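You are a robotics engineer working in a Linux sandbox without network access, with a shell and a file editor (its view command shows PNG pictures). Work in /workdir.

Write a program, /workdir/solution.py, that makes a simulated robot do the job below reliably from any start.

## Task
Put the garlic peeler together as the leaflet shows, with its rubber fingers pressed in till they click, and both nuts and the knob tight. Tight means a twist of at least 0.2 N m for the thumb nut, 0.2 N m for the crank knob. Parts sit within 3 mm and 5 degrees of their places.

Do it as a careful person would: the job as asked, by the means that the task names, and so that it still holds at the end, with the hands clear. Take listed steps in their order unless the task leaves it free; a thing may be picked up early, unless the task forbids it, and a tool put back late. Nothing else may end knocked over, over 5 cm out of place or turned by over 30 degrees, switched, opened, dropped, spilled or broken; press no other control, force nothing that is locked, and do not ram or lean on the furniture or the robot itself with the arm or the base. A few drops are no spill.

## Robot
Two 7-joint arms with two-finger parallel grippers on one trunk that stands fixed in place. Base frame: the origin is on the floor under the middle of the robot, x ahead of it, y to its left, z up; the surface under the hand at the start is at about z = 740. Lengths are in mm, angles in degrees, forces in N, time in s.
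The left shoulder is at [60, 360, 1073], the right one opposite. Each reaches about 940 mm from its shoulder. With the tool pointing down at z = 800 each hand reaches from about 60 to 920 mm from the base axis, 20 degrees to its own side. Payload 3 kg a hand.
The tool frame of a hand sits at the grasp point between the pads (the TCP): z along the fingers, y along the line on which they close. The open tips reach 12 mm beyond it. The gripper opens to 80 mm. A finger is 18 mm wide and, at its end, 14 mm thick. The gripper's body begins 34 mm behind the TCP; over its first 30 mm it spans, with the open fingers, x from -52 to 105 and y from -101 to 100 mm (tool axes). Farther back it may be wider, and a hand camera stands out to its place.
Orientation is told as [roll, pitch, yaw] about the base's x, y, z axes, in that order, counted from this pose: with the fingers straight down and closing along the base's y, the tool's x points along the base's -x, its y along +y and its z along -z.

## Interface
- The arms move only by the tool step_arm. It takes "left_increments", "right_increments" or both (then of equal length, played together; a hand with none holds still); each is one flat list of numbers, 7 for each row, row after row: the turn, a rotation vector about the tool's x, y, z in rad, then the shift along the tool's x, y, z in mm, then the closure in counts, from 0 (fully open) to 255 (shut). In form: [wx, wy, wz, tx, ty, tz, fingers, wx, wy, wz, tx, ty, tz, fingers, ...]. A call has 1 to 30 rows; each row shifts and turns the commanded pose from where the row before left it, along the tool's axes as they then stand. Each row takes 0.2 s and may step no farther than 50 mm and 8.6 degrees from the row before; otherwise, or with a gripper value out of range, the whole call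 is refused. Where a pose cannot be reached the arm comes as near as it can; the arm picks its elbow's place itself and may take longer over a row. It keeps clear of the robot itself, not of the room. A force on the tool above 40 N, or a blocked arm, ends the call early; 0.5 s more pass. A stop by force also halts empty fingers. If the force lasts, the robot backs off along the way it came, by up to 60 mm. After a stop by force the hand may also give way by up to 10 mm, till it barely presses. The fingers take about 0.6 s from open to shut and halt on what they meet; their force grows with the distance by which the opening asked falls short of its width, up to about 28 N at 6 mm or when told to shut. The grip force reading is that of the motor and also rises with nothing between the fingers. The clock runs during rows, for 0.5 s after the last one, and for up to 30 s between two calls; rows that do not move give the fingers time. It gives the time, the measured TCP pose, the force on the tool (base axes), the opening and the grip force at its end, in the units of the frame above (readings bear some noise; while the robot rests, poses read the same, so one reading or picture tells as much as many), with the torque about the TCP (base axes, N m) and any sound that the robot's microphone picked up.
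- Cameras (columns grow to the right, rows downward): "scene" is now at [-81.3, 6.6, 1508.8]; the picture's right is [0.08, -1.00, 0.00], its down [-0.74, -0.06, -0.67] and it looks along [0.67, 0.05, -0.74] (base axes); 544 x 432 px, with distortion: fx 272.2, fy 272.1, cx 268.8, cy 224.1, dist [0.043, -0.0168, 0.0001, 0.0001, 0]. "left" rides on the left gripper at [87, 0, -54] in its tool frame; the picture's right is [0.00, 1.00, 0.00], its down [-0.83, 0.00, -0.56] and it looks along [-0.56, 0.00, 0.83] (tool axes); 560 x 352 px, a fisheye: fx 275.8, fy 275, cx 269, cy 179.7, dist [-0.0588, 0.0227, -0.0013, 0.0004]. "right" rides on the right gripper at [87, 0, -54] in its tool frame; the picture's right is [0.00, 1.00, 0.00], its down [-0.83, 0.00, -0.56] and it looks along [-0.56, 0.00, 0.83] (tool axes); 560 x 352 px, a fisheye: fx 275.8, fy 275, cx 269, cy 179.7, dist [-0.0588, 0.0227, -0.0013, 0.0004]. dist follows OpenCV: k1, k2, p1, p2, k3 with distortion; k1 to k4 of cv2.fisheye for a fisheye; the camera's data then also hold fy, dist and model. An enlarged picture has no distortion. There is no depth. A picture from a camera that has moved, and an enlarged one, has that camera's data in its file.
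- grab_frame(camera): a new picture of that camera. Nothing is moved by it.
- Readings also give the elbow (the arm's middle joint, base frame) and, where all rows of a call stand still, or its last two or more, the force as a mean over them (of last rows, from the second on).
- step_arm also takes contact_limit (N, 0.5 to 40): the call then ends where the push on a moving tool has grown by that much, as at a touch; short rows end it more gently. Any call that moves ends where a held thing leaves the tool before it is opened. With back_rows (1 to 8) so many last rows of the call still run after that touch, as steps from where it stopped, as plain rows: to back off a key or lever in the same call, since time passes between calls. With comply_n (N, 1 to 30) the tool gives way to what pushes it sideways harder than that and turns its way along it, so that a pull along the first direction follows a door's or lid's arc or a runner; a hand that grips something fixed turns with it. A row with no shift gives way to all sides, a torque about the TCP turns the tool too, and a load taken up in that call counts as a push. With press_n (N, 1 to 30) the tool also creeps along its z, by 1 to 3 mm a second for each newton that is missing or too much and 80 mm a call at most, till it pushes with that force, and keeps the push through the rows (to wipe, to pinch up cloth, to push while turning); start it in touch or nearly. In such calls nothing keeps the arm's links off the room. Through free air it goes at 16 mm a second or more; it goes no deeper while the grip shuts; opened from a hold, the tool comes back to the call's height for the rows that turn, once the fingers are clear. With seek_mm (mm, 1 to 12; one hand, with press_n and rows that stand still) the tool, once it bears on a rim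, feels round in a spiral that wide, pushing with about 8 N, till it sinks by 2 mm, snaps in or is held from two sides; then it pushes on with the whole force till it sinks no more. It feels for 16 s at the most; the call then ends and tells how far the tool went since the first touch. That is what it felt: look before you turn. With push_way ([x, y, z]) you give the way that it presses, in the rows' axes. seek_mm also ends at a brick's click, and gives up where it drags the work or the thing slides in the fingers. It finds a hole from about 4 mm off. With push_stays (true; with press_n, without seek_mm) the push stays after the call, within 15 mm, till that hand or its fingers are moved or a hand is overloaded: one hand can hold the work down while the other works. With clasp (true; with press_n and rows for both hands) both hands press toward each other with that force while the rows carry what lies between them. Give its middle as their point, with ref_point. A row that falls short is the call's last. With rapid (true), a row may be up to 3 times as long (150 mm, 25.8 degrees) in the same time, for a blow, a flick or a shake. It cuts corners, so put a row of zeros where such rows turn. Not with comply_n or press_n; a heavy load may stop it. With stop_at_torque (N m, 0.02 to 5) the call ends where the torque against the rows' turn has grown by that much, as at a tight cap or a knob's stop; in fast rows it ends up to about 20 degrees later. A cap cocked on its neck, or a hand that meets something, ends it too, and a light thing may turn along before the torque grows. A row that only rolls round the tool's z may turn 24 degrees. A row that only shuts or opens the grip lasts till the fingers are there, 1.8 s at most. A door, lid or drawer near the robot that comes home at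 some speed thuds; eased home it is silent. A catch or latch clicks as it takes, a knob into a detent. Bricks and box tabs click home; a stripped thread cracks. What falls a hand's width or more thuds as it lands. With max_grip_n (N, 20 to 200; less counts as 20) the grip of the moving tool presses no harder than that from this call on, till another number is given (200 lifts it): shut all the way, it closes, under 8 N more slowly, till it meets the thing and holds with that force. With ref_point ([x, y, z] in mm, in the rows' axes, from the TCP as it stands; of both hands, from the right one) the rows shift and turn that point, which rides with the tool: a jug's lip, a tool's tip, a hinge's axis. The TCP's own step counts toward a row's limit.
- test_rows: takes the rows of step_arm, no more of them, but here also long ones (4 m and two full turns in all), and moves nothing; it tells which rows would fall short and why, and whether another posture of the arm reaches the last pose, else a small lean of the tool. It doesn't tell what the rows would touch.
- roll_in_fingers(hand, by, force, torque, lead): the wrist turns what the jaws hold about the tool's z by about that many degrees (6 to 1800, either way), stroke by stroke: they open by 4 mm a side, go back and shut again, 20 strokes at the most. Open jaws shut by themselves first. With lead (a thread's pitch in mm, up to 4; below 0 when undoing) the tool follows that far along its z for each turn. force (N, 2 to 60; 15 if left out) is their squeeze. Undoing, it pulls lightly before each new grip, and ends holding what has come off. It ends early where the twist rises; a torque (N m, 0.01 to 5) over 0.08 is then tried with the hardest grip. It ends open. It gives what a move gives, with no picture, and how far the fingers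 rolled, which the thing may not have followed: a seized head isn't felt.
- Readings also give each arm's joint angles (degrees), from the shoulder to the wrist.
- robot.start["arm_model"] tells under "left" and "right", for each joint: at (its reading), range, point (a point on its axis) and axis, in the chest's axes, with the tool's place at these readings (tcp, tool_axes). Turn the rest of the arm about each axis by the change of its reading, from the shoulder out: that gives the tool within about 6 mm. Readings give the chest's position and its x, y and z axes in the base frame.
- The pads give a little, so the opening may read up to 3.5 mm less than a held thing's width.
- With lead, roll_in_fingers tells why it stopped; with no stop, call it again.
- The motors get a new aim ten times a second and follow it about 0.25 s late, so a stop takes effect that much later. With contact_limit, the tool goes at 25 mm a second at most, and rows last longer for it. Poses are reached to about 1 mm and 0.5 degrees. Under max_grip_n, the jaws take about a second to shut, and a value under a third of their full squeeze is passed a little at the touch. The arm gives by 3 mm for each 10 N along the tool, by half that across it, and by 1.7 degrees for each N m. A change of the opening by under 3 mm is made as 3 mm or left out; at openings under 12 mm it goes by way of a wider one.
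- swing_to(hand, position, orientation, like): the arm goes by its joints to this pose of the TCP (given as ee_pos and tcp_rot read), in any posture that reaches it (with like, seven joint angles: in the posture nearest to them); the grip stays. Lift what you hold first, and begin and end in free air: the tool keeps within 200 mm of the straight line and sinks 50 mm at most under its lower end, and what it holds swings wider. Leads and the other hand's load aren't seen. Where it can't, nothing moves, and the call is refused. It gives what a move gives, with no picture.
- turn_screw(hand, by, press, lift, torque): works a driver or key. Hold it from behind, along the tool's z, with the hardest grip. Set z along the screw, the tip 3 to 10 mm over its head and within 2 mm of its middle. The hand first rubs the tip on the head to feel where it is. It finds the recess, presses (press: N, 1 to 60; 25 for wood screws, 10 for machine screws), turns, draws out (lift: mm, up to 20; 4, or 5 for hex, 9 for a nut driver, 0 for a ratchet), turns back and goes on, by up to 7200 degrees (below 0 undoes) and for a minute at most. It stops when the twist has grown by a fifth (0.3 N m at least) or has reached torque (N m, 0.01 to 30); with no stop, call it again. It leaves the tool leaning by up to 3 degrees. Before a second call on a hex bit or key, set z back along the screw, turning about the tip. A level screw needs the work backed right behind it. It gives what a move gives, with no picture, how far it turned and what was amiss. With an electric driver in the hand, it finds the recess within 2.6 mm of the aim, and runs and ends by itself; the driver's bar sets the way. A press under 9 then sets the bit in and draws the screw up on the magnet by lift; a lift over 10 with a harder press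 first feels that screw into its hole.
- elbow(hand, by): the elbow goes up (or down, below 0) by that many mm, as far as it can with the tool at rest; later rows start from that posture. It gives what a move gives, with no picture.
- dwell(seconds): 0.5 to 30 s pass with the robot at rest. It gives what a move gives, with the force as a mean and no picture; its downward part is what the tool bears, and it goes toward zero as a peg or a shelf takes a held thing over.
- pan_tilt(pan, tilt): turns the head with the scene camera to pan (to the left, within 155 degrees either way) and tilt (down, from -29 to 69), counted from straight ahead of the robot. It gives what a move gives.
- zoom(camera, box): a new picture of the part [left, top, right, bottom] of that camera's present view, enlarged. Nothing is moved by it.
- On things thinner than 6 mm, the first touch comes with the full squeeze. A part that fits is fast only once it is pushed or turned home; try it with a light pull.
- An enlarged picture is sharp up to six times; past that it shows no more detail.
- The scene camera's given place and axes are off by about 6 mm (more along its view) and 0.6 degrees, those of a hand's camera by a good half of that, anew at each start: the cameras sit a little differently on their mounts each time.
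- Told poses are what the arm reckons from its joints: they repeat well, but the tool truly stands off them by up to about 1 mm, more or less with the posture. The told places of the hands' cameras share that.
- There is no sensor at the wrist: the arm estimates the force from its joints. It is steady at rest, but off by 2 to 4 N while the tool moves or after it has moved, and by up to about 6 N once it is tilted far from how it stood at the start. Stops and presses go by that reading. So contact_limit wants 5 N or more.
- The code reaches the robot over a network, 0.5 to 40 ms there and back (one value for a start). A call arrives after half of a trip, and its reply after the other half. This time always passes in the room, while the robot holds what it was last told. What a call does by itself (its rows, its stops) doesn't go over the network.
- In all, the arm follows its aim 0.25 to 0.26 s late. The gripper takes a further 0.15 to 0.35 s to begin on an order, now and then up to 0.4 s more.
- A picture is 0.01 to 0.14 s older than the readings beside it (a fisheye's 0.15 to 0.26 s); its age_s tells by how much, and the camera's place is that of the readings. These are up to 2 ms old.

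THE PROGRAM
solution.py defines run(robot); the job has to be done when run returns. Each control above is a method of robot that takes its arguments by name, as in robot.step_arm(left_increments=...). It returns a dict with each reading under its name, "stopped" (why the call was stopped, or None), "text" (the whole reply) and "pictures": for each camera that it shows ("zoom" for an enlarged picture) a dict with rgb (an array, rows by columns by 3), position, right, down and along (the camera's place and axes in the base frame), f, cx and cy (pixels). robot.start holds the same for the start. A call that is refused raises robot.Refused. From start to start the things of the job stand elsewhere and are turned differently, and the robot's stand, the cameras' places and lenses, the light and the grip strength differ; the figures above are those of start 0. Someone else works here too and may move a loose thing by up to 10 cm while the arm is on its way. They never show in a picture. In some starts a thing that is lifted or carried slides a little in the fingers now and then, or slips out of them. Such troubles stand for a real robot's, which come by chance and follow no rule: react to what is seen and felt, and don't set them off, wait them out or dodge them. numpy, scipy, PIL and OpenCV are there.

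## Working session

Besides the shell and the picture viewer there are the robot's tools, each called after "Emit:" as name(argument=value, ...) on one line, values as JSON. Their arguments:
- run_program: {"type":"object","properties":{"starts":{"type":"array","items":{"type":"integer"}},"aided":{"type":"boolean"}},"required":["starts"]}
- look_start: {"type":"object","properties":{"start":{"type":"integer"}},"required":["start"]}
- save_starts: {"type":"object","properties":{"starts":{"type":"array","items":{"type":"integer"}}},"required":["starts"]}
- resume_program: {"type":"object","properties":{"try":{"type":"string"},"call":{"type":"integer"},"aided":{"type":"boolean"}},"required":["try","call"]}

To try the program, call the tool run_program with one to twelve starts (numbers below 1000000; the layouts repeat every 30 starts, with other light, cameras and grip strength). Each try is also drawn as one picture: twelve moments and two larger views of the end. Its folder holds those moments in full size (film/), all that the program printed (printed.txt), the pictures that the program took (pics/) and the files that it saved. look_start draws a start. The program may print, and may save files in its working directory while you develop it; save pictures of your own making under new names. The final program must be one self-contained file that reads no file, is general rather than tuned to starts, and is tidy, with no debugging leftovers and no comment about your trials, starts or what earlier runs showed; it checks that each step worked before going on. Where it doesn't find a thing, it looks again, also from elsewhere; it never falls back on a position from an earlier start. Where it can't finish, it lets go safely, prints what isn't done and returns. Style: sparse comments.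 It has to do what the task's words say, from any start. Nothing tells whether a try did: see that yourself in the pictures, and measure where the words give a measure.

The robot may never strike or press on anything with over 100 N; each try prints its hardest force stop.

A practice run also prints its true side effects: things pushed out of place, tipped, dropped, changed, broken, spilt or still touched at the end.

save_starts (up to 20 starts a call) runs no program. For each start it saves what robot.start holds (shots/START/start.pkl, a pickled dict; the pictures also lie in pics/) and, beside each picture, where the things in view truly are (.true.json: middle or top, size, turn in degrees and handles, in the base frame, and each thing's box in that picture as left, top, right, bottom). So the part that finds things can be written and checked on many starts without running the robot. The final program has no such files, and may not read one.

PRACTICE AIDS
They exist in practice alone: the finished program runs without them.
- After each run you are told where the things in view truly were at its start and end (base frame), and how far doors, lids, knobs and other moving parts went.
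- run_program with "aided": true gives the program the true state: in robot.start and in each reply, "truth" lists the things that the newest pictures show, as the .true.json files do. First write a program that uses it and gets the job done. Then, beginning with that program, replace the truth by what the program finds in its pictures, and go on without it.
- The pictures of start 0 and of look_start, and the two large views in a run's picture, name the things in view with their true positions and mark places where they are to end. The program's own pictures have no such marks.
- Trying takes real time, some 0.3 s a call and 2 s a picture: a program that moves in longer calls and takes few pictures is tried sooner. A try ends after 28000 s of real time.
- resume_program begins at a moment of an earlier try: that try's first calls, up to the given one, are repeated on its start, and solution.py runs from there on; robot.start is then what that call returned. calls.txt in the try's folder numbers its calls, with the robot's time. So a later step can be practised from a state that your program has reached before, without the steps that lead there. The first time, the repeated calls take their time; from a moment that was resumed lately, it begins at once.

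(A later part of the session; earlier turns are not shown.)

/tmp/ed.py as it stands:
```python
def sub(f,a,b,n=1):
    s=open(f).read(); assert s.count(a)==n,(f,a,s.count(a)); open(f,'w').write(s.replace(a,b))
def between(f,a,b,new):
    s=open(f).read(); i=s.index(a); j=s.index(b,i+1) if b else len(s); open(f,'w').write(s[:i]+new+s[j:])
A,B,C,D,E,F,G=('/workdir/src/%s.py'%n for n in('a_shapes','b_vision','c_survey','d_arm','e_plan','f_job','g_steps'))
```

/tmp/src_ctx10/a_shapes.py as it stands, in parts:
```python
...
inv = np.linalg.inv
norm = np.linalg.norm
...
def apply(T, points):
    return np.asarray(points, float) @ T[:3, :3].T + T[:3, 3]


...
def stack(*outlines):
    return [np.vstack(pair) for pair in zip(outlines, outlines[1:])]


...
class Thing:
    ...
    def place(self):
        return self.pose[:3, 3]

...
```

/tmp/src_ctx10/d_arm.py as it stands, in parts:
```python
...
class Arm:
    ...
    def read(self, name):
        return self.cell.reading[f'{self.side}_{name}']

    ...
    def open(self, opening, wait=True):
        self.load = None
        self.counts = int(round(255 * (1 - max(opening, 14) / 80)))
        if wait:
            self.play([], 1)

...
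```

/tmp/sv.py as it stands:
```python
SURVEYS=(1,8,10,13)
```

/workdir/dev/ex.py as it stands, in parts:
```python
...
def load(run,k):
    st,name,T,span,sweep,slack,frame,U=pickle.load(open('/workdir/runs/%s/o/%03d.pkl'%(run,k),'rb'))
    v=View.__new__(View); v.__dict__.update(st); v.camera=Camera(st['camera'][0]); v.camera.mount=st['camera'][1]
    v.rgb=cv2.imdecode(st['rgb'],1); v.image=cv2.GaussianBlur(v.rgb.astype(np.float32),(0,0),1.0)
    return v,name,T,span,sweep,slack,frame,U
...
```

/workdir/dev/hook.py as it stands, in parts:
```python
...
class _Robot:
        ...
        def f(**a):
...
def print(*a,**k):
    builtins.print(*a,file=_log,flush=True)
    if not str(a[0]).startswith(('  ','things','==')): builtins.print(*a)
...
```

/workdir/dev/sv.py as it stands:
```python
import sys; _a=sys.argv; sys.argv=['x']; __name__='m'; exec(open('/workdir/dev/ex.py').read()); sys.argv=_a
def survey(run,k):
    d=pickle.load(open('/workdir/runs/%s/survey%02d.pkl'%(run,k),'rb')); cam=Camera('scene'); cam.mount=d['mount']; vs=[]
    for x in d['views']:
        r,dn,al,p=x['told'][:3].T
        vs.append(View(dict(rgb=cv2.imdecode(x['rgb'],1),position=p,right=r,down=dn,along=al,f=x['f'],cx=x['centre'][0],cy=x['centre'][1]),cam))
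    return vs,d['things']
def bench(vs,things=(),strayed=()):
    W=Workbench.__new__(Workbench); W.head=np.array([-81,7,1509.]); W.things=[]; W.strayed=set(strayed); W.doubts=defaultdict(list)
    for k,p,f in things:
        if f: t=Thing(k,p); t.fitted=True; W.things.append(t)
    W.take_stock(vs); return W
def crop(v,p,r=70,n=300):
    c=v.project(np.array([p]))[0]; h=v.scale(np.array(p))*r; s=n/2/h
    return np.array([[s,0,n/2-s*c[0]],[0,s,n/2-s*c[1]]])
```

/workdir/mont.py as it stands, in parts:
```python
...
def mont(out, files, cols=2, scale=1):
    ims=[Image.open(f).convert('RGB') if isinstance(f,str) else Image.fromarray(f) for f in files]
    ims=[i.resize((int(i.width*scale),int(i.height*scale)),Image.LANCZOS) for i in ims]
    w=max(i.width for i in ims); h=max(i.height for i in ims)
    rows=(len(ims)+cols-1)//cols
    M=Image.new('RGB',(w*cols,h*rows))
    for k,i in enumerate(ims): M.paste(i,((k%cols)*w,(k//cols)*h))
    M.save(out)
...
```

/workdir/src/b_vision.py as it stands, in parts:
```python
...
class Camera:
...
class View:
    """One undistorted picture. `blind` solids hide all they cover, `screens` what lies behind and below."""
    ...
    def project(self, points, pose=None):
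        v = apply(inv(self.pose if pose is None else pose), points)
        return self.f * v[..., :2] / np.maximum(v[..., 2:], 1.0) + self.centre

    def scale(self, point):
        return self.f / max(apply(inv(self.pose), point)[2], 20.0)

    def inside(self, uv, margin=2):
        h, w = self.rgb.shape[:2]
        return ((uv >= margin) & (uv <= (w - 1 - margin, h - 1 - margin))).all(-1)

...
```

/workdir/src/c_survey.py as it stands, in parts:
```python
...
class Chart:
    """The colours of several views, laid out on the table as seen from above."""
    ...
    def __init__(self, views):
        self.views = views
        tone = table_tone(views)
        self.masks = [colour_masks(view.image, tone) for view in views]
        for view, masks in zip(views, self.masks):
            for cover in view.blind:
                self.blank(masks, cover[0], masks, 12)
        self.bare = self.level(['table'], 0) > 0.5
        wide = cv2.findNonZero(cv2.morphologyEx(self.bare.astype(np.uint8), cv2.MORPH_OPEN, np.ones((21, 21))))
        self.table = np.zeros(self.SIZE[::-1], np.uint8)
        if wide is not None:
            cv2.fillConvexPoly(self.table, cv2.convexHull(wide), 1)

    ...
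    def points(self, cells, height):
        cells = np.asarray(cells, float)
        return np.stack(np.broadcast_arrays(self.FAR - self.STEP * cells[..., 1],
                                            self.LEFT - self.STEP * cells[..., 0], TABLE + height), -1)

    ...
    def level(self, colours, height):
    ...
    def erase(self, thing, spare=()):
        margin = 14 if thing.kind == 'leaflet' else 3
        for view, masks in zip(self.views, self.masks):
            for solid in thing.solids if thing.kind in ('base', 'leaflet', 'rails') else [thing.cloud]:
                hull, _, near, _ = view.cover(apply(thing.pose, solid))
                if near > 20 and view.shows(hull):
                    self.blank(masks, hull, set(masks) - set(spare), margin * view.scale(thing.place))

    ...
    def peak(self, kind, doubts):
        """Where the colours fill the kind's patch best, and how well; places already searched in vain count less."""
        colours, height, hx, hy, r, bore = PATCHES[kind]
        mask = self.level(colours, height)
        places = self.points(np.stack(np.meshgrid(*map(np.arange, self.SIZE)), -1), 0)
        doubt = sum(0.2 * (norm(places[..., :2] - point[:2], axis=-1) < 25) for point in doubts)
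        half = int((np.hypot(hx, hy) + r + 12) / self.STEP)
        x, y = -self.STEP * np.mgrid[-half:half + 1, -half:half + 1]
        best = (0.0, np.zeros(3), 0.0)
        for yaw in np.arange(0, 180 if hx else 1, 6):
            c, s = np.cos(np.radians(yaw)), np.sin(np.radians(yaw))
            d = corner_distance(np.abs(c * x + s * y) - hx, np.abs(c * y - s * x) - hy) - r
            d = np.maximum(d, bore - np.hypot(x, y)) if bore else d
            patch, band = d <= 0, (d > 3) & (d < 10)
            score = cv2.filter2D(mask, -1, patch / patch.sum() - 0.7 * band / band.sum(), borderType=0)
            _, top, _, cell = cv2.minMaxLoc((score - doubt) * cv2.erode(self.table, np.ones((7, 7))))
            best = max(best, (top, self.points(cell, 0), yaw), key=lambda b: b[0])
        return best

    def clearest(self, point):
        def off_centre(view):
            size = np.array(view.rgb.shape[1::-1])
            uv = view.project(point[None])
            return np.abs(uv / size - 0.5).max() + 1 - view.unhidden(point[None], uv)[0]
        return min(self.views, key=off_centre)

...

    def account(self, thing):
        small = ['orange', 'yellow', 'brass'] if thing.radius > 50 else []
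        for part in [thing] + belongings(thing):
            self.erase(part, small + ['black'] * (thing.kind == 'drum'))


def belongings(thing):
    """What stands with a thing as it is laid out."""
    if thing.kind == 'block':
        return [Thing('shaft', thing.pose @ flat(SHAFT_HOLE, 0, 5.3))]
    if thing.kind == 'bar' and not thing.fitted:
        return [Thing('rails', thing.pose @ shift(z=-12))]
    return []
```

Emit:
run_program(starts=[61,64,67], aided=true)

```text
start 61: the program ran to its end; ended at 2133 s after 1085 calls; force stops 0; side effects: none; picture: runs/035_start61/film.png
truly, at the start (base frame, mm): peeler base middle [585.0, 100.0, 798.0], turned -90.0 degrees; skin pan middle [572.0, 371.0, 751.0], turned -105.0 degrees; peeler rotor middle [385.0, 311.0, 757.0], turned -88.0 degrees; drive shaft middle [390.0, -197.0, 790.0], turned -90.0 degrees; peeling drum middle [644.0, -172.0, 776.0], turned 7.0 degrees; bearing bar middle [463.0, 100.0, 757.0], turned -90.0 degrees; brass bush middle [692.0, 49.0, 749.0], turned -173.0 degrees; peeler crank middle [362.0, 507.0, 764.0], turned -155.0 degrees; rubber finger middle [571.0, -57.0, 747.0], turned -96.0 degrees; rubber finger middle [392.0, 184.0, 747.0], turned 77.0 degrees; rubber finger middle [332.0, -245.0, 747.0], turned -179.0 degrees; rubber finger middle [466.0, -155.0, 747.0], turned -166.0 degrees; rubber finger middle [303.0, 15.0, 747.0], turned -120.0 degrees; rubber finger middle [369.0, 57.0, 747.0], turned 128.0 degrees; thumb nut middle [329.0, 125.0, 748.0], turned 174.0 degrees; thumb nut middle [399.0, 112.0, 748.0], turned -124.0 degrees
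truly, at the end (base frame, mm): peeler base middle [584.0, 100.0, 798.0], turned -90.0 degrees; skin pan middle [584.0, 99.0, 766.0], turned 157.0 degrees; peeler rotor middle [584.0, 100.0, 782.0], turned -147.0 degrees; drive shaft middle [584.0, 100.0, 830.0], turned -27.0 degrees; peeling drum middle [585.0, 99.0, 794.0], turned -14.0 degrees; bearing bar middle [584.0, 99.0, 837.0], turned -90.0 degrees; brass bush middle [475.0, -113.0, 749.0], turned 141.0 degrees; peeler crank middle [362.0, 507.0, 764.0], turned -155.0 degrees; rubber finger middle [549.0, 78.0, 787.0], turned -87.0 degrees; rubber finger middle [620.0, 81.0, 787.0], turned -58.0 degrees; rubber finger middle [547.0, 119.0, 787.0], turned 136.0 degrees; rubber finger middle [586.0, 59.0, 787.0], turned -100.0 degrees; rubber finger middle [582.0, 141.0, 787.0], turned 139.0 degrees; rubber finger middle [618.0, 122.0, 787.0], turned -114.0 degrees; thumb nut middle [584.0, 2.0, 850.0], turned 116.0 degrees; thumb nut middle [525.0, 29.0, 763.0], turned 131.0 degrees
FALL pan [585.  98. 792.] goal [586. 100. 754.] real 120
Trouble: the pan slipped (forced)
FALL rotor [583.  98. 792.] goal [585.  99. 765.] real 201
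Trouble: the rotor slipped (forced)
FALL finger [580.  59. 783.] goal [583.  59. 767.] real 536
Trouble: the finger slipped (forced)
FALL shaft [586. 101. 830.] goal [586. 100. 785.] real 1117
Trouble: the shaft slipped (forced)
FALL drum [584. 100. 883.] goal [585. 100. 759.] real 1235
Trouble: the drum slipped (forced)
Trouble: the bar slipped out of the fingers
FALL bar [586. 102. 882.] goal [586. 100. 832.] real 1410
Trouble: the bar slipped (forced)
FALL nut [583.   2. 866.] goal [585.   1. 842.] real 1515
Trouble: the nut slipped (forced)
Trouble: the nut is not where it was
Trouble: a nut is not to be seen
Trouble: the nut is not where it was
Trouble: a nut is not to be seen
Trouble: a nut is not to be seen
Trouble: the nut is not where it was
step 12 Traceback (most recent call last):
  File "solution.py", line 2014, in run
    job.persist(_traced(job.fit),STEPS[i])
    ~~~~~~~~~~~^^^^^^^^^^^^^^^^^^^^^^^^^^^
  File "solution.py", line 2052, in _p2
    raise Trouble('giving up')
<run_path>.Trouble: giving up

start 64: the program ran to its end; ended at 1218 s after 652 calls; force stops 0; side effects: none; picture: runs/035_start64/film.png
truly, at the start (base frame, mm): peeler base middle [699.0, 49.0, 798.0], turned -91.0 degrees; skin pan middle [688.0, 321.0, 751.0], turned -170.0 degrees; peeler rotor middle [484.0, 280.0, 757.0], turned 92.0 degrees; drive shaft middle [490.0, -247.0, 790.0], turned -90.0 degrees; peeling drum middle [663.0, -177.0, 776.0], turned -8.0 degrees; bearing bar middle [578.0, 52.0, 757.0], turned -89.0 degrees; brass bush middle [435.0, 145.0, 749.0], turned 74.0 degrees; peeler crank middle [633.0, 532.0, 764.0], turned 96.0 degrees; rubber finger middle [549.0, -180.0, 747.0], turned -108.0 degrees; rubber finger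 middle [397.0, -161.0, 747.0], turned -25.0 degrees; rubber finger middle [406.0, -84.0, 747.0], turned -37.0 degrees; rubber finger middle [511.0, 5.0, 747.0], turned -81.0 degrees; rubber finger middle [637.0, -286.0, 747.0], turned 155.0 degrees; rubber finger middle [432.0, 9.0, 747.0], turned 32.0 degrees; thumb nut middle [487.0, 64.0, 748.0], turned -167.0 degrees; thumb nut middle [497.0, -51.0, 748.0], turned 49.0 degrees
truly, at the end (base frame, mm): peeler base middle [699.0, 49.0, 798.0], turned -91.0 degrees; skin pan middle [699.0, 50.0, 766.0], turned -125.0 degrees; peeler rotor middle [699.0, 49.0, 782.0], turned 34.0 degrees; drive shaft middle [770.0, -7.0, 747.0], turned 179.0 degrees; peeling drum middle [659.0, -243.0, 776.0], turned -60.0 degrees; bearing bar middle [578.0, 52.0, 757.0], turned -89.0 degrees; brass bush middle [435.0, 145.0, 749.0], turned 74.0 degrees; peeler crank middle [633.0, 532.0, 764.0], turned 96.0 degrees; rubber finger middle [665.0, 26.0, 787.0], turned 51.0 degrees; rubber finger middle [696.0, 90.0, 787.0], turned 52.0 degrees; rubber finger middle [733.0, 73.0, 787.0], turned 66.0 degrees; rubber finger middle [702.0, 8.0, 787.0], turned 130.0 degrees; rubber finger middle [662.0, 67.0, 787.0], turned -68.0 degrees; rubber finger middle [736.0, 32.0, 787.0], turned -52.0 degrees; thumb nut middle [487.0, 64.0, 748.0], turned -167.0 degrees; thumb nut middle [497.0, -51.0, 748.0], turned 49.0 degrees
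FALL pan [698.  51. 792.] goal [699.  51. 754.] real 84
Trouble: the pan slipped (forced)
FALL rotor [696.  51. 792.] goal [698.  50. 765.] real 163
Trouble: the rotor slipped (forced)
FALL finger [697.  11. 783.] goal [697.   9. 767.] real 447
Trouble: the finger slipped (forced)
FALL shaft [696.  49. 831.] goal [699.  50. 785.] real 897
Trouble: the shaft slipped (forced)
Trouble: the shaft is not where it was
Trouble: the shaft is out of reach
Trouble: the shaft is out of reach
Trouble: the shaft is out of reach
step 8 Traceback (most recent call last):
  File "solution.py", line 2014, in run
    job.persist(_traced(job.fit),STEPS[i])
    ~~~~~~~~~~~^^^^^^^^^^^^^^^^^^^^^^^^^^^
  File "solution.py", line 2052, in _p2
    raise Trouble('giving up')
<run_path>.Trouble: giving up

start 67: the program ran to its end; ended at 1165 s after 615 calls; force stops 0; side effects: none; picture: runs/035_start67/film.png
truly, at the start (base frame, mm): peeler base middle [660.0, -21.0, 798.0], turned -86.0 degrees; skin pan middle [621.0, 234.0, 751.0], turned -105.0 degrees; peeler rotor middle [442.0, 226.0, 757.0], turned 9.0 degrees; drive shaft middle [490.0, -320.0, 790.0], turned -76.0 degrees; peeling drum middle [620.0, -235.0, 776.0], turned -90.0 degrees; bearing bar middle [520.0, -12.0, 757.0], turned -75.0 degrees; brass bush middle [432.0, -123.0, 749.0], turned 117.0 degrees; peeler crank middle [426.0, 378.0, 764.0], turned -177.0 degrees; rubber finger middle [636.0, -333.0, 747.0], turned -173.0 degrees; rubber finger middle [364.0, -228.0, 747.0], turned -21.0 degrees; rubber finger middle [359.0, 50.0, 747.0], turned 116.0 degrees; rubber finger middle [350.0, -141.0, 747.0], turned 26.0 degrees; rubber finger middle [512.0, -201.0, 747.0], turned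 -69.0 degrees; rubber finger middle [513.0, -364.0, 747.0], turned -19.0 degrees; thumb nut middle [430.0, 68.0, 748.0], turned -132.0 degrees; thumb nut middle [409.0, -61.0, 748.0], turned -8.0 degrees
truly, at the end (base frame, mm): peeler base middle [660.0, -21.0, 798.0], turned -86.0 degrees; skin pan middle [660.0, -21.0, 766.0], turned -69.0 degrees; peeler rotor middle [660.0, -21.0, 782.0], turned -27.0 degrees; drive shaft middle [524.0, -265.0, 747.0], turned -164.0 degrees; peeling drum middle [717.0, -244.0, 776.0], turned -90.0 degrees; bearing bar middle [520.0, -12.0, 757.0], turned -75.0 degrees; brass bush middle [432.0, -123.0, 749.0], turned 117.0 degrees; peeler crank middle [426.0, 378.0, 764.0], turned -177.0 degrees; rubber finger middle [625.0, -43.0, 787.0], turned -109.0 degrees; rubber finger middle [662.0, -62.0, 787.0], turned 45.0 degrees; rubber finger middle [696.0, -39.0, 787.0], turned -161.0 degrees; rubber finger middle [694.0, 2.0, 787.0], turned 60.0 degrees; rubber finger middle [623.0, -2.0, 787.0], turned 112.0 degrees; rubber finger middle [658.0, 20.0, 787.0], turned 127.0 degrees; thumb nut middle [430.0, 68.0, 748.0], turned -132.0 degrees; thumb nut middle [409.0, -61.0, 748.0], turned -8.0 degrees
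FALL pan [658. -23. 792.] goal [660. -22. 754.] real 87
Trouble: the pan slipped (forced)
FALL rotor [659. -23. 792.] goal [659. -23. 765.] real 178
Trouble: the rotor slipped (forced)
FALL finger [658.  18. 783.] goal [657.  18. 767.] real 507
Trouble: the finger slipped (forced)
FALL shaft [659. -23. 830.] goal [659. -23. 785.] real 899
Trouble: the shaft slipped (forced)
Trouble: the shaft is not where it was
Trouble: the shaft could not be gripped
Trouble: the shaft is not where it was
Trouble: the shaft is not where it was
step 8 Traceback (most recent call last):
  File "solution.py", line 2014, in run
    job.persist(_traced(job.fit),STEPS[i])
    ~~~~~~~~~~~^^^^^^^^^^^^^^^^^^^^^^^^^^^
  File "solution.py", line 2052, in _p2
    raise Trouble('giving up')
<run_path>.Trouble: giving up
```

```bash
cd /workdir; for s in 61 64 67; do echo "=== $s"; grep -E "FALL|AT SEAT|^Trouble|!!|look_at_seat.*share 0\.[6-9]|look_at_seat.*share 1" runs/035_start$s/log.txt | cut -c1-150; done | head -90; grep -c . runs/035_start64/log.txt
```

```text
=== 61
FALL pan [585.  98. 792.] goal [586. 100. 754.] real 120
  !! Lost('the pan slipped (forced)') _insert:2039 < fit:1813
Trouble: the pan slipped (forced)
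  > AT SEAT [585.7 100.1 755.4] yaw 89.9 lean 0.5
FALL rotor [583.  98. 792.] goal [585.  99. 765.] real 201
  !! Lost('the rotor slipped (forced)') _insert:2039 < fit:1813
Trouble: the rotor slipped (forced)
  > AT SEAT [585.6  99.7 765.1] yaw 90.3 lean 0.0
FALL finger [580.  59. 783.] goal [583.  59. 767.] real 536
  !! Lost('the finger slipped (forced)') _insert:2039 < fit:1813
Trouble: the finger slipped (forced)
FALL shaft [586. 101. 830.] goal [586. 100. 785.] real 1117
  !! Lost('the shaft slipped (forced)') _insert:2039 < fit:1813
Trouble: the shaft slipped (forced)
  > AT SEAT [585.3 100.3 786.7] yaw -89.3 lean 0.0
FALL drum [584. 100. 883.] goal [585. 100. 759.] real 1235
  !! Lost('the drum slipped (forced)') _insert:2039 < fit:1813
Trouble: the drum slipped (forced)
  > AT SEAT [586.3 100.5 759.2] yaw -90.5 lean 0.1
  !! Lost('the bar slipped out of the fingers') check_load:885 < play:875 < travel:973 < _trav:2021 < put_down:1466 < g:1982 < set_aside:1518 < fetch:
Trouble: the bar slipped out of the fingers
FALL bar [586. 102. 882.] goal [586. 100. 832.] real 1410
  !! Lost('the bar slipped (forced)') _insert:2039 < fit:1813
Trouble: the bar slipped (forced)
  > AT SEAT [585.2  99.7 832.8] yaw 90.0 lean 1.7
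FALL nut [583.   2. 866.] goal [585.   1. 842.] real 1515
  !! Lost('the nut slipped (forced)') _insert:2039 < fit:1813
Trouble: the nut slipped (forced)
  !! Lost('the nut is not where it was') spot:1345 < take:1403 < fetch:1620 < fit:1811
Trouble: the nut is not where it was
  !! Trouble('a nut is not to be seen') fetch:1611 < fit:1811
Trouble: a nut is not to be seen
  !! Lost('the nut is not where it was') spot:1345 < take:1403 < fetch:1620 < fit:1811
Trouble: the nut is not where it was
  !! Trouble('a nut is not to be seen') fetch:1611 < fit:1811
Trouble: a nut is not to be seen
  !! Trouble('a nut is not to be seen') fetch:1611 < fit:1811
Trouble: a nut is not to be seen
  !! Lost('the nut is not where it was') spot:1345 < take:1403 < fetch:1620 < fit:1811
Trouble: the nut is not where it was
=== 64
FALL pan [698.  51. 792.] goal [699.  51. 754.] real 84
  !! Lost('the pan slipped (forced)') _insert:2039 < fit:1813
Trouble: the pan slipped (forced)
  > AT SEAT [698.7  50.  754.6] yaw 88.6 lean 0.5
FALL rotor [696.  51. 792.] goal [698.  50. 765.] real 163
  !! Lost('the rotor slipped (forced)') _insert:2039 < fit:1813
Trouble: the rotor slipped (forced)
  > AT SEAT [698.4  50.  764. ] yaw 92.9 lean 0.1
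FALL finger [697.  11. 783.] goal [697.   9. 767.] real 447
  !! Lost('the finger slipped (forced)') _insert:2039 < fit:1813
Trouble: the finger slipped (forced)
  > AT SEAT [696.5   9.1 769.9] yaw -92.6 lean 0.1
FALL shaft [696.  49. 831.] goal [699.  50. 785.] real 897
  !! Lost('the shaft slipped (forced)') _insert:2039 < fit:1813
Trouble: the shaft slipped (forced)
  !! Lost('the shaft is not where it was') spot:1345 < measure:1384 < take:1395 < fetch:1620 < fit:1811
Trouble: the shaft is not where it was
  !! Stuck('the shaft is out of reach') make_room:1530 < set_aside:1509 < fetch:1618 < fit:1811
Trouble: the shaft is out of reach
  !! Stuck('the shaft is out of reach') make_room:1530 < set_aside:1509 < fetch:1618 < fit:1811
Trouble: the shaft is out of reach
  !! Stuck('the shaft is out of reach') make_room:1530 < set_aside:1509 < fetch:1618 < fit:1811
Trouble: the shaft is out of reach
=== 67
FALL pan [658. -23. 792.] goal [660. -22. 754.] real 87
  !! Lost('the pan slipped (forced)') _insert:2039 < fit:1813
Trouble: the pan slipped (forced)
  > AT SEAT [659.2 -23.6 754.4] yaw 93.8 lean 0.4
FALL rotor [659. -23. 792.] goal [659. -23. 765.] real 178
  !! Lost('the rotor slipped (forced)') _insert:2039 < fit:1813
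Trouble: the rotor slipped (forced)
  > AT SEAT [659.1 -23.1 763.9] yaw 93.4 lean 0.2
FALL finger [658.  18. 783.] goal [657.  18. 767.] real 507
  !! Lost('the finger slipped (forced)') _insert:2039 < fit:1813
Trouble: the finger slipped (forced)
  > AT SEAT [657.2  19.  770.7] yaw 33.0 lean 0.1
FALL shaft [659. -23. 830.] goal [659. -23. 785.] real 899
  !! Lost('the shaft slipped (forced)') _insert:2039 < fit:1813
Trouble: the shaft slipped (forced)
  !! Lost('the shaft is not where it was') spot:1345 < measure:1384 < take:1395 < set_aside:1517 < fetch:1618 < fit:1811
Trouble: the shaft is not where it was
  !! Lost('the shaft could not be gripped') grasp:1418 < g:1982 < take:1404 < set_aside:1517 < fetch:1618 < fit:1811
Trouble: the shaft could not be gripped
  !! Lost('the shaft is not where it was') spot:1345 < measure:1384 < take:1395 < fetch:1620 < fit:1811
Trouble: the shaft is not where it was
  !! Lost('the shaft is not where it was') spot:1345 < measure:1384 < take:1395 < fetch:1620 < fit:1811
Trouble: the shaft is not where it was
454
```

```bash
cd /workdir; for s in 64 67; do echo "=== $s"; sed -n '/FALL shaft/,$p' runs/035_start$s/log.txt | grep -v "elbow\|dwell" | grep -v "share 0\.[0-4]" | cut -c1-170 | head -50; done
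```

```text
=== 64
FALL shaft [696.  49. 831.] goal [699.  50. 785.] real 897
  TRUTH {'name': 'drive shaft', 'centre': [704.0, 52.0, 843.0], 'yaw': -38.0, 'tilt': 10, 'foot_top_z': [798.0, 887.0]}
  !! Lost('the shaft slipped (forced)') _insert:2039 < fit:1813
Trouble: the shaft slipped (forced)
  TRUTH {'name': 'drive shaft', 'centre': [770.0, -7.0, 747.0], 'yaw': 179.0, 'tilt': 90, 'foot_top_z': [737.0, 757.0]}
  TRUTH {'name': 'rubber finger', 'centre': [736.0, 32.0, 787.0], 'yaw': -52.0, 'tilt': 0, 'foot_top_z': [767.0, 807.0]}
  > things [('leaflet', [852, -45]), ('bar', [577, 53]), ('rails', [577, 53]), ('block', [490, -184]), ('drum', [659, -243]), ('knob', [429, 78]), ('bush', [434, 145]), (
  !! Lost('the shaft is not where it was') spot:1345 < measure:1384 < take:1395 < fetch:1620 < fit:1811
Trouble: the shaft is not where it was
  > things [('leaflet', [852, -44]), ('bar', [577, 53]), ('rails', [577, 53]), ('block', [490, -184]), ('drum', [659, -243]), ('knob', [429, 77]), ('bush', [434, 145]), (
  !! Stuck('the shaft is out of reach') make_room:1530 < set_aside:1509 < fetch:1618 < fit:1811
Trouble: the shaft is out of reach
  [206] l find shaft share 0.70 d[-9.7 -8.9 -0. ] r[0.  0.  6.8] -> [1022.   177.1  749. ] yaw 174.8 lean 92.2
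  [207] l find shaft share 0.58 d[-7.6  2.7  0.2] r[-0.  -0.  -1.8] -> [937.7 203.2 749.2] yaw -13.8 lean 92.2
  > things [('leaflet', [852, -43]), ('bar', [577, 53]), ('rails', [577, 53]), ('block', [490, -184]), ('drum', [659, -243]), ('knob', [429, 77]), ('bush', [434, 145]), (
  !! Stuck('the shaft is out of reach') make_room:1530 < set_aside:1509 < fetch:1618 < fit:1811
Trouble: the shaft is out of reach
  [228] l find shaft share 0.51 d[ 6.1 -8.  -0. ] r[ 0.   0.  13.1] -> [1031.9  178.3  749.1] yaw 175.1 lean 92.2
  [229] l find shaft share 0.56 d[0.5 4.8 0.2] r[-0.  -0.  -3.1] -> [941.5 210.6 749.3] yaw -21.1 lean 92.2
  > things [('leaflet', [852, -45]), ('bar', [577, 53]), ('rails', [577, 53]), ('block', [490, -184]), ('drum', [659, -243]), ('knob', [429, 77]), ('bush', [434, 145]), (
  !! Stuck('the shaft is out of reach') make_room:1530 < set_aside:1509 < fetch:1618 < fit:1811
Trouble: the shaft is out of reach
step 8 Traceback (most recent call last):
  File "solution.py", line 2014, in run
    job.persist(_traced(job.fit),STEPS[i])
    ~~~~~~~~~~~^^^^^^^^^^^^^^^^^^^^^^^^^^^
  File "solution.py", line 2052, in _p2
    raise Trouble('giving up')
<run_path>.Trouble: giving up

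=== 67
FALL shaft [659. -23. 830.] goal [659. -23. 785.] real 899
  TRUTH {'name': 'drive shaft', 'centre': [585.0, -219.0, 748.0], 'yaw': -144.0, 'tilt': 92, 'foot_top_z': [738.0, 758.0]}
  !! Lost('the shaft slipped (forced)') _insert:2039 < fit:1813
Trouble: the shaft slipped (forced)
  TRUTH {'name': 'drive shaft', 'centre': [524.0, -265.0, 747.0], 'yaw': -164.0, 'tilt': 90, 'foot_top_z': [740.0, 754.0]}
  > things [('leaflet', [804, 18]), ('bar', [518, -13]), ('rails', [518, -13]), ('block', [471, -262]), ('drum', [716, -248]), ('knob', [415, -12]), ('bush', [431, -124])
  !! Lost('the shaft is not where it was') spot:1345 < measure:1384 < take:1395 < set_aside:1517 < fetch:1618 < fit:1811
Trouble: the shaft is not where it was
  > things [('leaflet', [804, 18]), ('bar', [518, -13]), ('rails', [518, -13]), ('block', [471, -262]), ('drum', [716, -248]), ('knob', [415, -12]), ('bush', [431, -124])
  [182] r examine shaft share 0.55 d[-19.5  -0.7   1.2] r[ -2.   -0.6 -89.5] -> [ 320.3 -475.2  746.9] yaw -89.5 lean 88.4
  [184] r examine shaft share 0.64 d[-11.8  -2.5   1.7] r[ -2.5  -1.9 -89.5] -> [ 321.3 -468.8  758.5] yaw -89.5 lean 87.2
      both 0.30 d[ 0.8 -0.3 -1.8] -> [ 318.8 -471.2  756.3] yaw -87.7 lean 86.7
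  #578 t1088  r {'contact_limit': 9} p[319.5 -495.5 766.0] e[-0.2 -0.2 -0.6] F[-1 -2 1] w24.4  
  !! Lost('the shaft could not be gripped') grasp:1418 < g:1982 < take:1404 < set_aside:1517 < fetch:1618 < fit:1811
Trouble: the shaft could not be gripped
  > things [('leaflet', [804, 18]), ('bar', [518, -13]), ('rails', [518, -13]), ('block', [471, -262]), ('drum', [716, -248]), ('knob', [415, -12]), ('bush', [431, -124])
  !! Lost('the shaft is not where it was') spot:1345 < measure:1384 < take:1395 < fetch:1620 < fit:1811
Trouble: the shaft is not where it was
  > things [('leaflet', [804, 17]), ('bar', [518, -13]), ('rails', [518, -13]), ('block', [471, -262]), ('drum', [716, -248]), ('knob', [415, -12]), ('bush', [431, -124])
  !! Lost('the shaft is not where it was') spot:1345 < measure:1384 < take:1395 < fetch:1620 < fit:1811
Trouble: the shaft is not where it was
step 8 Traceback (most recent call last):
  File "solution.py", line 2014, in run
    job.persist(_traced(job.fit),STEPS[i])
    ~~~~~~~~~~~^^^^^^^^^^^^^^^^^^^^^^^^^^^
  File "solution.py", line 2052, in _p2
    raise Trouble('giving up')
<run_path>.Trouble: giving up
```

```bash
cd /workdir; cat > /tmp/t3.py <<'EOF'
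import sys; sys.argv=['x']; __name__='m'; exec(open('/workdir/dev/sv.py').read())
import os
ims=[]
for run,p in (('035_start64',(770,-7,747)),('035_start67',(524,-265,747)),('035_start61',(525,29,763))):
    n=len(glob.glob('/workdir/runs/%s/survey*.pkl'%run)); vs,th=survey(run,n-1)
    ch=Chart(vs); v=ch.clearest(np.array(p,float)); ims.append(cv2.warpAffine(np.clip(v.rgb*1.3,0,255).astype(np.uint8),crop(v,np.array(p,float),130,450),(450,450)))
mont('/workdir/v/a.png',ims,3)
EOF
timeout 100 python /tmp/t3.py; sed -n '/FALL nut/,$p' runs/035_start61/log.txt | grep -v "elbow\|dwell" | grep -v "share 0\.[0-3]" | cut -c1-230 | head -40
```

```text
FALL nut [583.   2. 866.] goal [585.   1. 842.] real 1515
  TRUTH {'name': 'thumb nut', 'centre': [527.0, 29.0, 763.0], 'yaw': 132.0, 'tilt': 180, 'foot_top_z': [755.0, 771.0]}
  #869 t1559  r  p[583.4 1.8 881.8] e[-0.5 0.3 -0.3] F[0 0 1] w51.8  heard: thud
  !! Lost('the nut slipped (forced)') _insert:2039 < fit:1813
Trouble: the nut slipped (forced)
  > things [('leaflet', [746, 161]), ('block', [386, -137]), ('knob', [357, -14]), ('bush', [476, -113]), ('nut', [330, 125]), ('crank', [420, -60]), ('nut', [655, -546])] missing []
  [239] r examine ? share 0.63 d[21.5 -2.8  0.4] r[ 1.1 -0.3 -0.1] -> [ 672.5 -535.6  754.6] yaw -90.1 lean 91.1
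  [240] r examine ? share 0.63 d[22.1 -2.8  0. ] r[ 1.2 -0.1 -0.1] -> [ 673.1 -535.6  754.2] yaw -90.1 lean 91.2
  [245] r examine ? share 0.61 d[ 22.4 -12.    0.3] r[ 1.2 -0.3 -0.2] -> [ 661.6 -535.8  766.5] yaw -90.2 lean 91.2
  [246] r examine ? share 0.61 d[ 22.5 -12.   -0.2] r[ 1.2 -0.  -0.2] -> [ 661.7 -535.8  766. ] yaw -90.2 lean 91.2
  [251] r examine ? share 0.64 d[ 17.3 -20.8   0.3] r[ 1.4 -0.3 -0. ] -> [ 644.6 -535.6  778.6] yaw -90.0 lean 91.4
  [252] r examine ? share 0.65 d[  8.6 -20.8   0.3] r[ 1.4  0.  -0. ] -> [ 635.8 -535.6  778.6] yaw -90.0 lean 91.4
  !! Lost('the nut is not where it was') spot:1345 < take:1403 < fetch:1620 < fit:1811
Trouble: the nut is not where it was
  > things [('leaflet', [746, 161]), ('block', [386, -137]), ('knob', [357, -14]), ('bush', [476, -113]), ('nut', [330, 125]), ('crank', [420, -60])] missing ['nut']
  [276] r spot nut share 0.78 d[-0.4 -0.8 -0. ] r[0.  0.  0.7] -> [329.2 124.  740. ] yaw -6.5 lean 0.0
  [277] r examine nut share 0.78 d[-0.4 -0.8  0. ] r[ 0.   0.  -6.5] -> [329.2 124.  740. ] yaw -6.5 lean 0.0
  [278] r examine ? share 0.46 d[-2.7 -1.9  2.9] r[-0.  -0.  -6.8] -> [329.4 123.5 758.9] yaw -6.8 lean 180.0
  [283] r spot nut share 0.84 d[-0.3  0.5  0.6] r[0.  0.  0.1] -> [328.9 124.5 740.6] yaw 113.6 lean 0.0
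      both 0.59 d[ 0.3 -0.7  0.8] -> [329.3 123.7 741.4] yaw 113.6 lean 0.5
  #933 t1698  r {'contact_limit': 9} p[329.6 123.5 756.5] e[0.4 -0.4 -0.5] F[0 -2 1] w36.8  
  > grasp nut [329. 124. 741.] w26.9/27.0 cost 0.0 gap 28.0
  [284] r check_hold nut share 0.91 d[-0.1 -0.1  0.5] r[-0.1 -0.5 -0.2] -> [328.4 124.  781.2] yaw 113.7 lean 0.0
  TRUTH {'name': 'thumb nut', 'centre': [602.0, 66.0, 921.0], 'yaw': 135.0, 'tilt': 0, 'foot_top_z': [913.0, 929.0]}
  [285] r spot stud share 0.92 d[-0.   0.1  0.5] r[-0.  0. -0.] -> [584.7   1.3 740.5] yaw 90.1 lean 0.0
  [286] r check_hold nut share 0.85 d[-0.1  0.   0. ] r[ 0.  -0.1  0. ] -> [585.    0.9 866.8] yaw 74.9 lean 0.0
  #946 t1715  r {'contact_limit': 9} p[584.9 0.9 866.5] e[-0.1 0.4 10.8] F[1 -2 0] w26.9  stopped in row 7 (right hand): the force on the tool changed by as much as was asked; the commanded pose now lies on the row's line as far a
  > lower left [0.3 0.3 8.8] tilt 0.2 F[1.2, -2.1, 0.3]
  > pressed snap False z 8.8 F[1.2, -2.1, 0.3]
  TRUTH {'name': 'thumb nut', 'centre': [585.0, 2.0, 855.0], 'yaw': 135.0, 'tilt': 0, 'foot_top_z': [847.0, 863.0]}
  keys ['stopped', 'text', 't', 'chest position', 'chest axes', 'head pan, tilt', 'fingers rolled', 'strokes', 'truth', 'pictures']
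  #947 t1768 roll_in_fingers r {'hand': 'right' 'by': 720 'force': 25 'torque': 0.28 'lead': 1.5} p[585.1 2.5 864.7] e[0.2 1.6 -1.8] F[2 -2 -2] w41.9 [25 32 11 106 -9 44 -34] fingers rolled: 720.0 | strokes: 6
  #949 t1814 roll_in_fingers r {'hand': 'right' 'by': 720 'force': 25 'torque': 0.28 'lead': 1.5} p[584.4 2.2 860.4] e[-0.6 0.6 -2.9] F[1 -2 0] w41.3 [42 32 -8 107 7 42 91] fingers rolled: 720.0 | strokes: 5
  TRUTH {'name': 'thumb nut', 'centre': [584.0, 2.0, 850.0], 'yaw': 134.0, 'tilt': 0, 'foot_top_z': [842.0, 858.0]}
  #951 t1863 roll_in_fingers r {'hand': 'right' 'by': 720 'force': 25 'torque': 0.28 'lead': 1.5} p[584.3 2.0 857.7] e[-0.7 0.4 -2.6] F[1 -2 -1] w41.3 [40 32 -6 107 6 42 92] fingers rolled: 720.0 | strokes: 5
  [287] r tighten nut share 0.89 d[-1.1 -0.5  1.1] r[ 0.   0.  13.8] -> [583.9   1.1 843.1] yaw 13.8 lean 0.0
  #959 t1877  r {'stop_at_torque': 0.55} p[584.1 1.0 857.8] e[-1.1 0.6 0.3] F[1 -1 -1] w26.2  stopped in row 4 (right hand): the torque grew by the amount asked; the commanded pose is now the measured one | M[0.21 -0.15 -0.23]
  [288] r tighten nut share 0.88 d[-0.1  0.1  0.8] r[  0.    0.  -13.3] -> [583.8   1.2 842.8] yaw 0.5 lean 0.0
  #965 t1884  r {'stop_at_torque': 0.55} p[583.9 1.3 857.8] e[-0.0 0.2 0.3] F[2 -2 -1] w26.2  stopped in row 5 (right hand): the torque grew by the amount asked; the commanded pose is now the measured one | M[0.12 -0.01 -0.14]
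  [289] r tighten nut share 0.90 d[-0.1 -0.1  0.8] r[ 0.   0.  -4.3] -> [583.7   1.  842.8] yaw -3.8 lean 0.0
```

View /workdir/v/a.png

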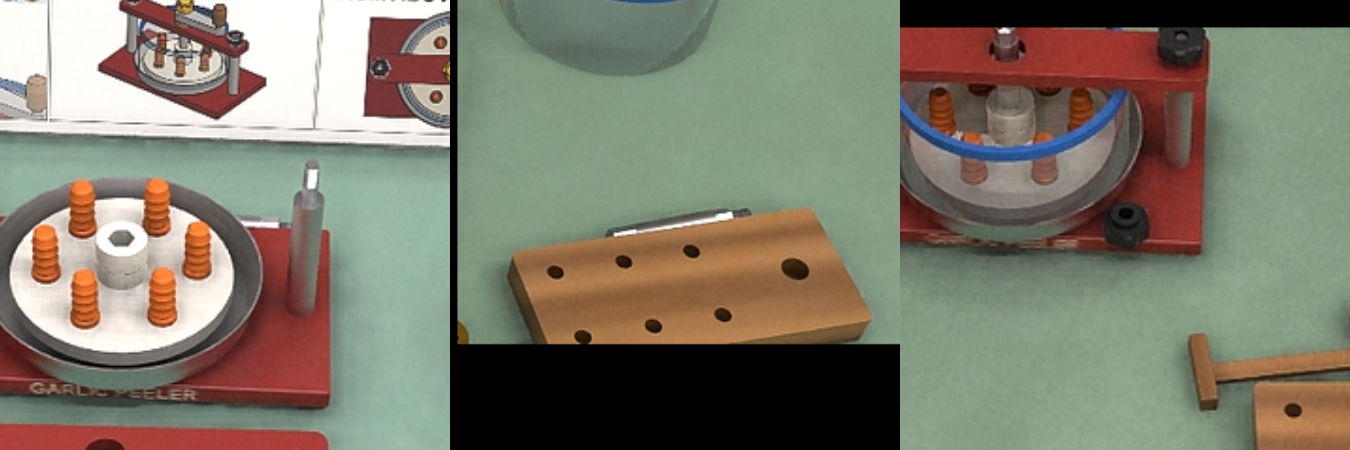

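```bash
cd /workdir; cat > /tmp/t4.py <<'EOF'
import sys; sys.argv=['x']; __name__='m'; exec(open('/workdir/dev/sv.py').read())
ims=[]
cols=dict(table=(60,110,60),white=(255,255,255),grey=(150,150,150),black=(90,0,140),red=(200,0,0),orange=(255,130,0),wood=(160,110,60),yellow=(255,255,0),brass=(170,150,0),blue=(0,80,255))
for run,p in (('035_start64',(740,-7,747)),('035_start67',(524,-265,747)),('035_start61',(560,60,763))):
    n=len(glob.glob('/workdir/runs/%s/survey*.pkl'%run)); vs,th=survey(run,n-1)
    ch=Chart(vs); v=ch.clearest(np.array(p,float)); m=ch.masks[vs.index(v)]
    im=np.zeros(v.rgb.shape,np.uint8)
    for k,c in cols.items(): im[m[k]]=c
    ims.append(cv2.warpAffine(im,crop(v,np.array(p,float),150,450),(450,450)))
mont('/workdir/v/a.png',ims,3)
EOF
timeout 100 python /tmp/t4.py; ls runs/035_start67/pics | tail -5;  ls runs/035_start67/pics | wc -l
```

```text
663_zoom.png
664_zoom.json
664_zoom.png
666_zoom.json
666_zoom.png
334
```

View /workdir/v/a.png

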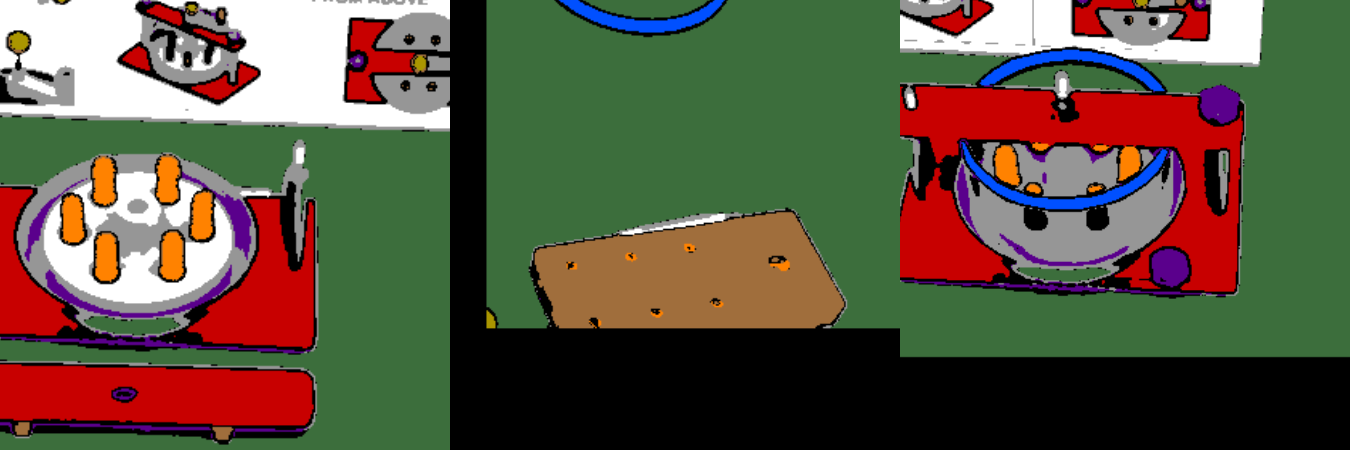

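```bash
cd /workdir; cat > /tmp/p4.py <<'EOF'
exec(open('/tmp/ed.py').read())
sub(C,'''        self.bare = self.level(['table'], 0) > 0.5
        wide = cv2.findNonZero(cv2.morphologyEx(self.bare.astype(np.uint8), cv2.MORPH_OPEN, np.ones((21, 21))))
''','''        self.places = self.points(np.stack(np.meshgrid(*map(np.arange, self.SIZE)), -1), 0)
        self.unlikely = 0.0
        bare = (self.level(['table'], 0) > 0.5).astype(np.uint8)
        wide = cv2.findNonZero(cv2.morphologyEx(bare, cv2.MORPH_OPEN, np.ones((21, 21))))
''')
sub(C,'''        places = self.points(np.stack(np.meshgrid(*map(np.arange, self.SIZE)), -1), 0)
        doubt = sum(0.2 * (norm(places[..., :2] - point[:2], axis=-1) < 25) for point in doubts)
''','''        doubt = self.unlikely + sum(0.2 * (norm((self.places - point)[..., :2], axis=-1) < 25) for point in doubts)
''')
between(C,'''    def account(self, thing):''','''def belongings(thing):''','''    def account(self, thing):
        """Takes a known thing out of the search, but for small parts that may lie on it."""
        if thing.kind == 'leaflet':
            self.unlikely = 0.3 * (apply(inv(thing.pose), self.places)[..., 0] > 0)
        small = ['orange', 'yellow', 'brass'] + ['black'] * (thing.kind in ('base', 'rotor', 'drum', 'bar', 'block'))
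        for part in [thing] + belongings(thing):
            self.erase(part, small if thing.radius > 50 else [])


''')
EOF
python /tmp/p4.py; cat runs/035_start67/pics/664_zoom.json | head -c 600; echo; cat > /tmp/t5.py <<'EOF'
import sys,json; sys.argv=['x']; __name__='m'; exec(open('/workdir/dev/sv.py').read())
def pic(run,k):
    d=json.load(open('/workdir/runs/%s/pics/%03d_zoom.json'%(run,k))); d['rgb']=cv2.imread('/workdir/runs/%s/pics/%03d_zoom.png'%(run,k))[...,::-1].copy(); return d
if __name__=='m' and len(_a)<2:
  ims=[]
  for run,p in (('035_start64',(770,-7,747)),('035_start67',(524,-265,747))):
    ks=sorted(int(f.split('/')[-1].split('_')[0]) for f in glob.glob('/workdir/runs/%s/pics/*_zoom.json'%run))[-24:]
    seen=[]
    for k in ks:
        d=pic(run,k); v=View(d,Camera('x')); q=np.array([p],float)
        if d['position'][0]>100 and v.inside(v.project(q))[0] and not any(norm(np.array(d['position'])-s)<9 for s in seen):
            seen.append(np.array(d['position'])); print(run,k,np.round(d['position']),v.rgb.shape,'%.2f'%v.scale(q[0]))
            ims.append(cv2.warpAffine(np.clip(v.rgb*1.3,0,255).astype(np.uint8),crop(v,q[0],110,300),(300,300)))
  mont('/workdir/v/a.png',ims,5)
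EOF
sed -i 's/^import sys,json; sys.argv=\[.x.\];/import sys,json;/' /tmp/t5.py; timeout 100 python /tmp/t5.py
```

```text
{"position": [-83.3, 4.4, 1505.8], "right": [0.0535, -0.9986, 0.0], "down": [-0.7639, -0.0409, -0.6441], "along": [0.6432, 0.0345, -0.7649], "f": 943.0, "cx": 681.3, "cy": 365.8, "age_s": 0.095}
035_start64 644 [428. 200. 914.] (560, 560, 3) 0.47
035_start64 646 [428. 440. 916.] (560, 560, 3) 0.47
035_start64 651 [ 430. -199.  915.] (560, 560, 3) 0.48
035_start64 654 [ 429. -440.  915.] (560, 560, 3) 0.48
035_start64 667 [645.  51. 964.] (560, 560, 3) 2.48
```

View /workdir/v/a.png

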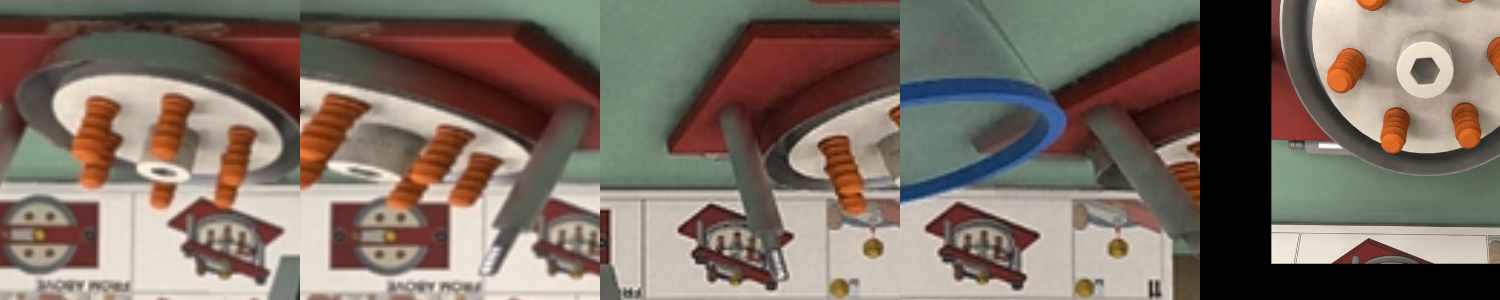

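```bash
cd /workdir; cat > /tmp/t6.py <<'EOF'
import sys; __name__='m'; exec(open('/workdir/dev/sv.py').read())
run='035_start67'
n=len(glob.glob('/workdir/runs/%s/survey*.pkl'%run)); vs,th=survey(run,n-1)
W=bench(vs,th,['shaft']); print([(t.kind,t.place.round()) for t in W.things if not t.fitted])
ch=Chart(vs)
for t in W.things:
    if t.kind!='shaft': ch.account(t)
d=[]
for i in range(5):
    f,p,y=ch.peak('shaft',d); print('%.2f'%f,p,y); d+= [p]*3
m=ch.level(('grey','white'),7); im=np.dstack([m*255,ch.table*90+m*160,ch.level(['table'],0)*90+m*160]).astype(np.uint8)
cv2.imwrite('/workdir/v/a.png',im[...,::-1])
EOF
timeout 100 python /tmp/t6.py
```

```text
[('leaflet', array([804.,  18., 740.])), ('bar', array([518., -13., 752.])), ('rails', array([518., -13., 740.])), ('block', array([ 471., -262.,  740.])), ('drum', array([ 716., -248.,  740.])), ('knob', array([415., -12., 740.])), ('bush', array([ 431., -124.,  740.])), ('nut', array([408., -62., 740.])), ('nut', array([430.,  67., 740.])), ('crank', array([458., 377., 740.])), ('shaft', array([ 342., -508.,  749.]))]
0.62 [ 356. -558.  740.] 102
0.62 [ 338. -512.  740.] 120
0.61 [506. 602. 740.] 36
0.60 [484. 588. 740.] 30
0.60 [446. 568. 740.] 24
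```

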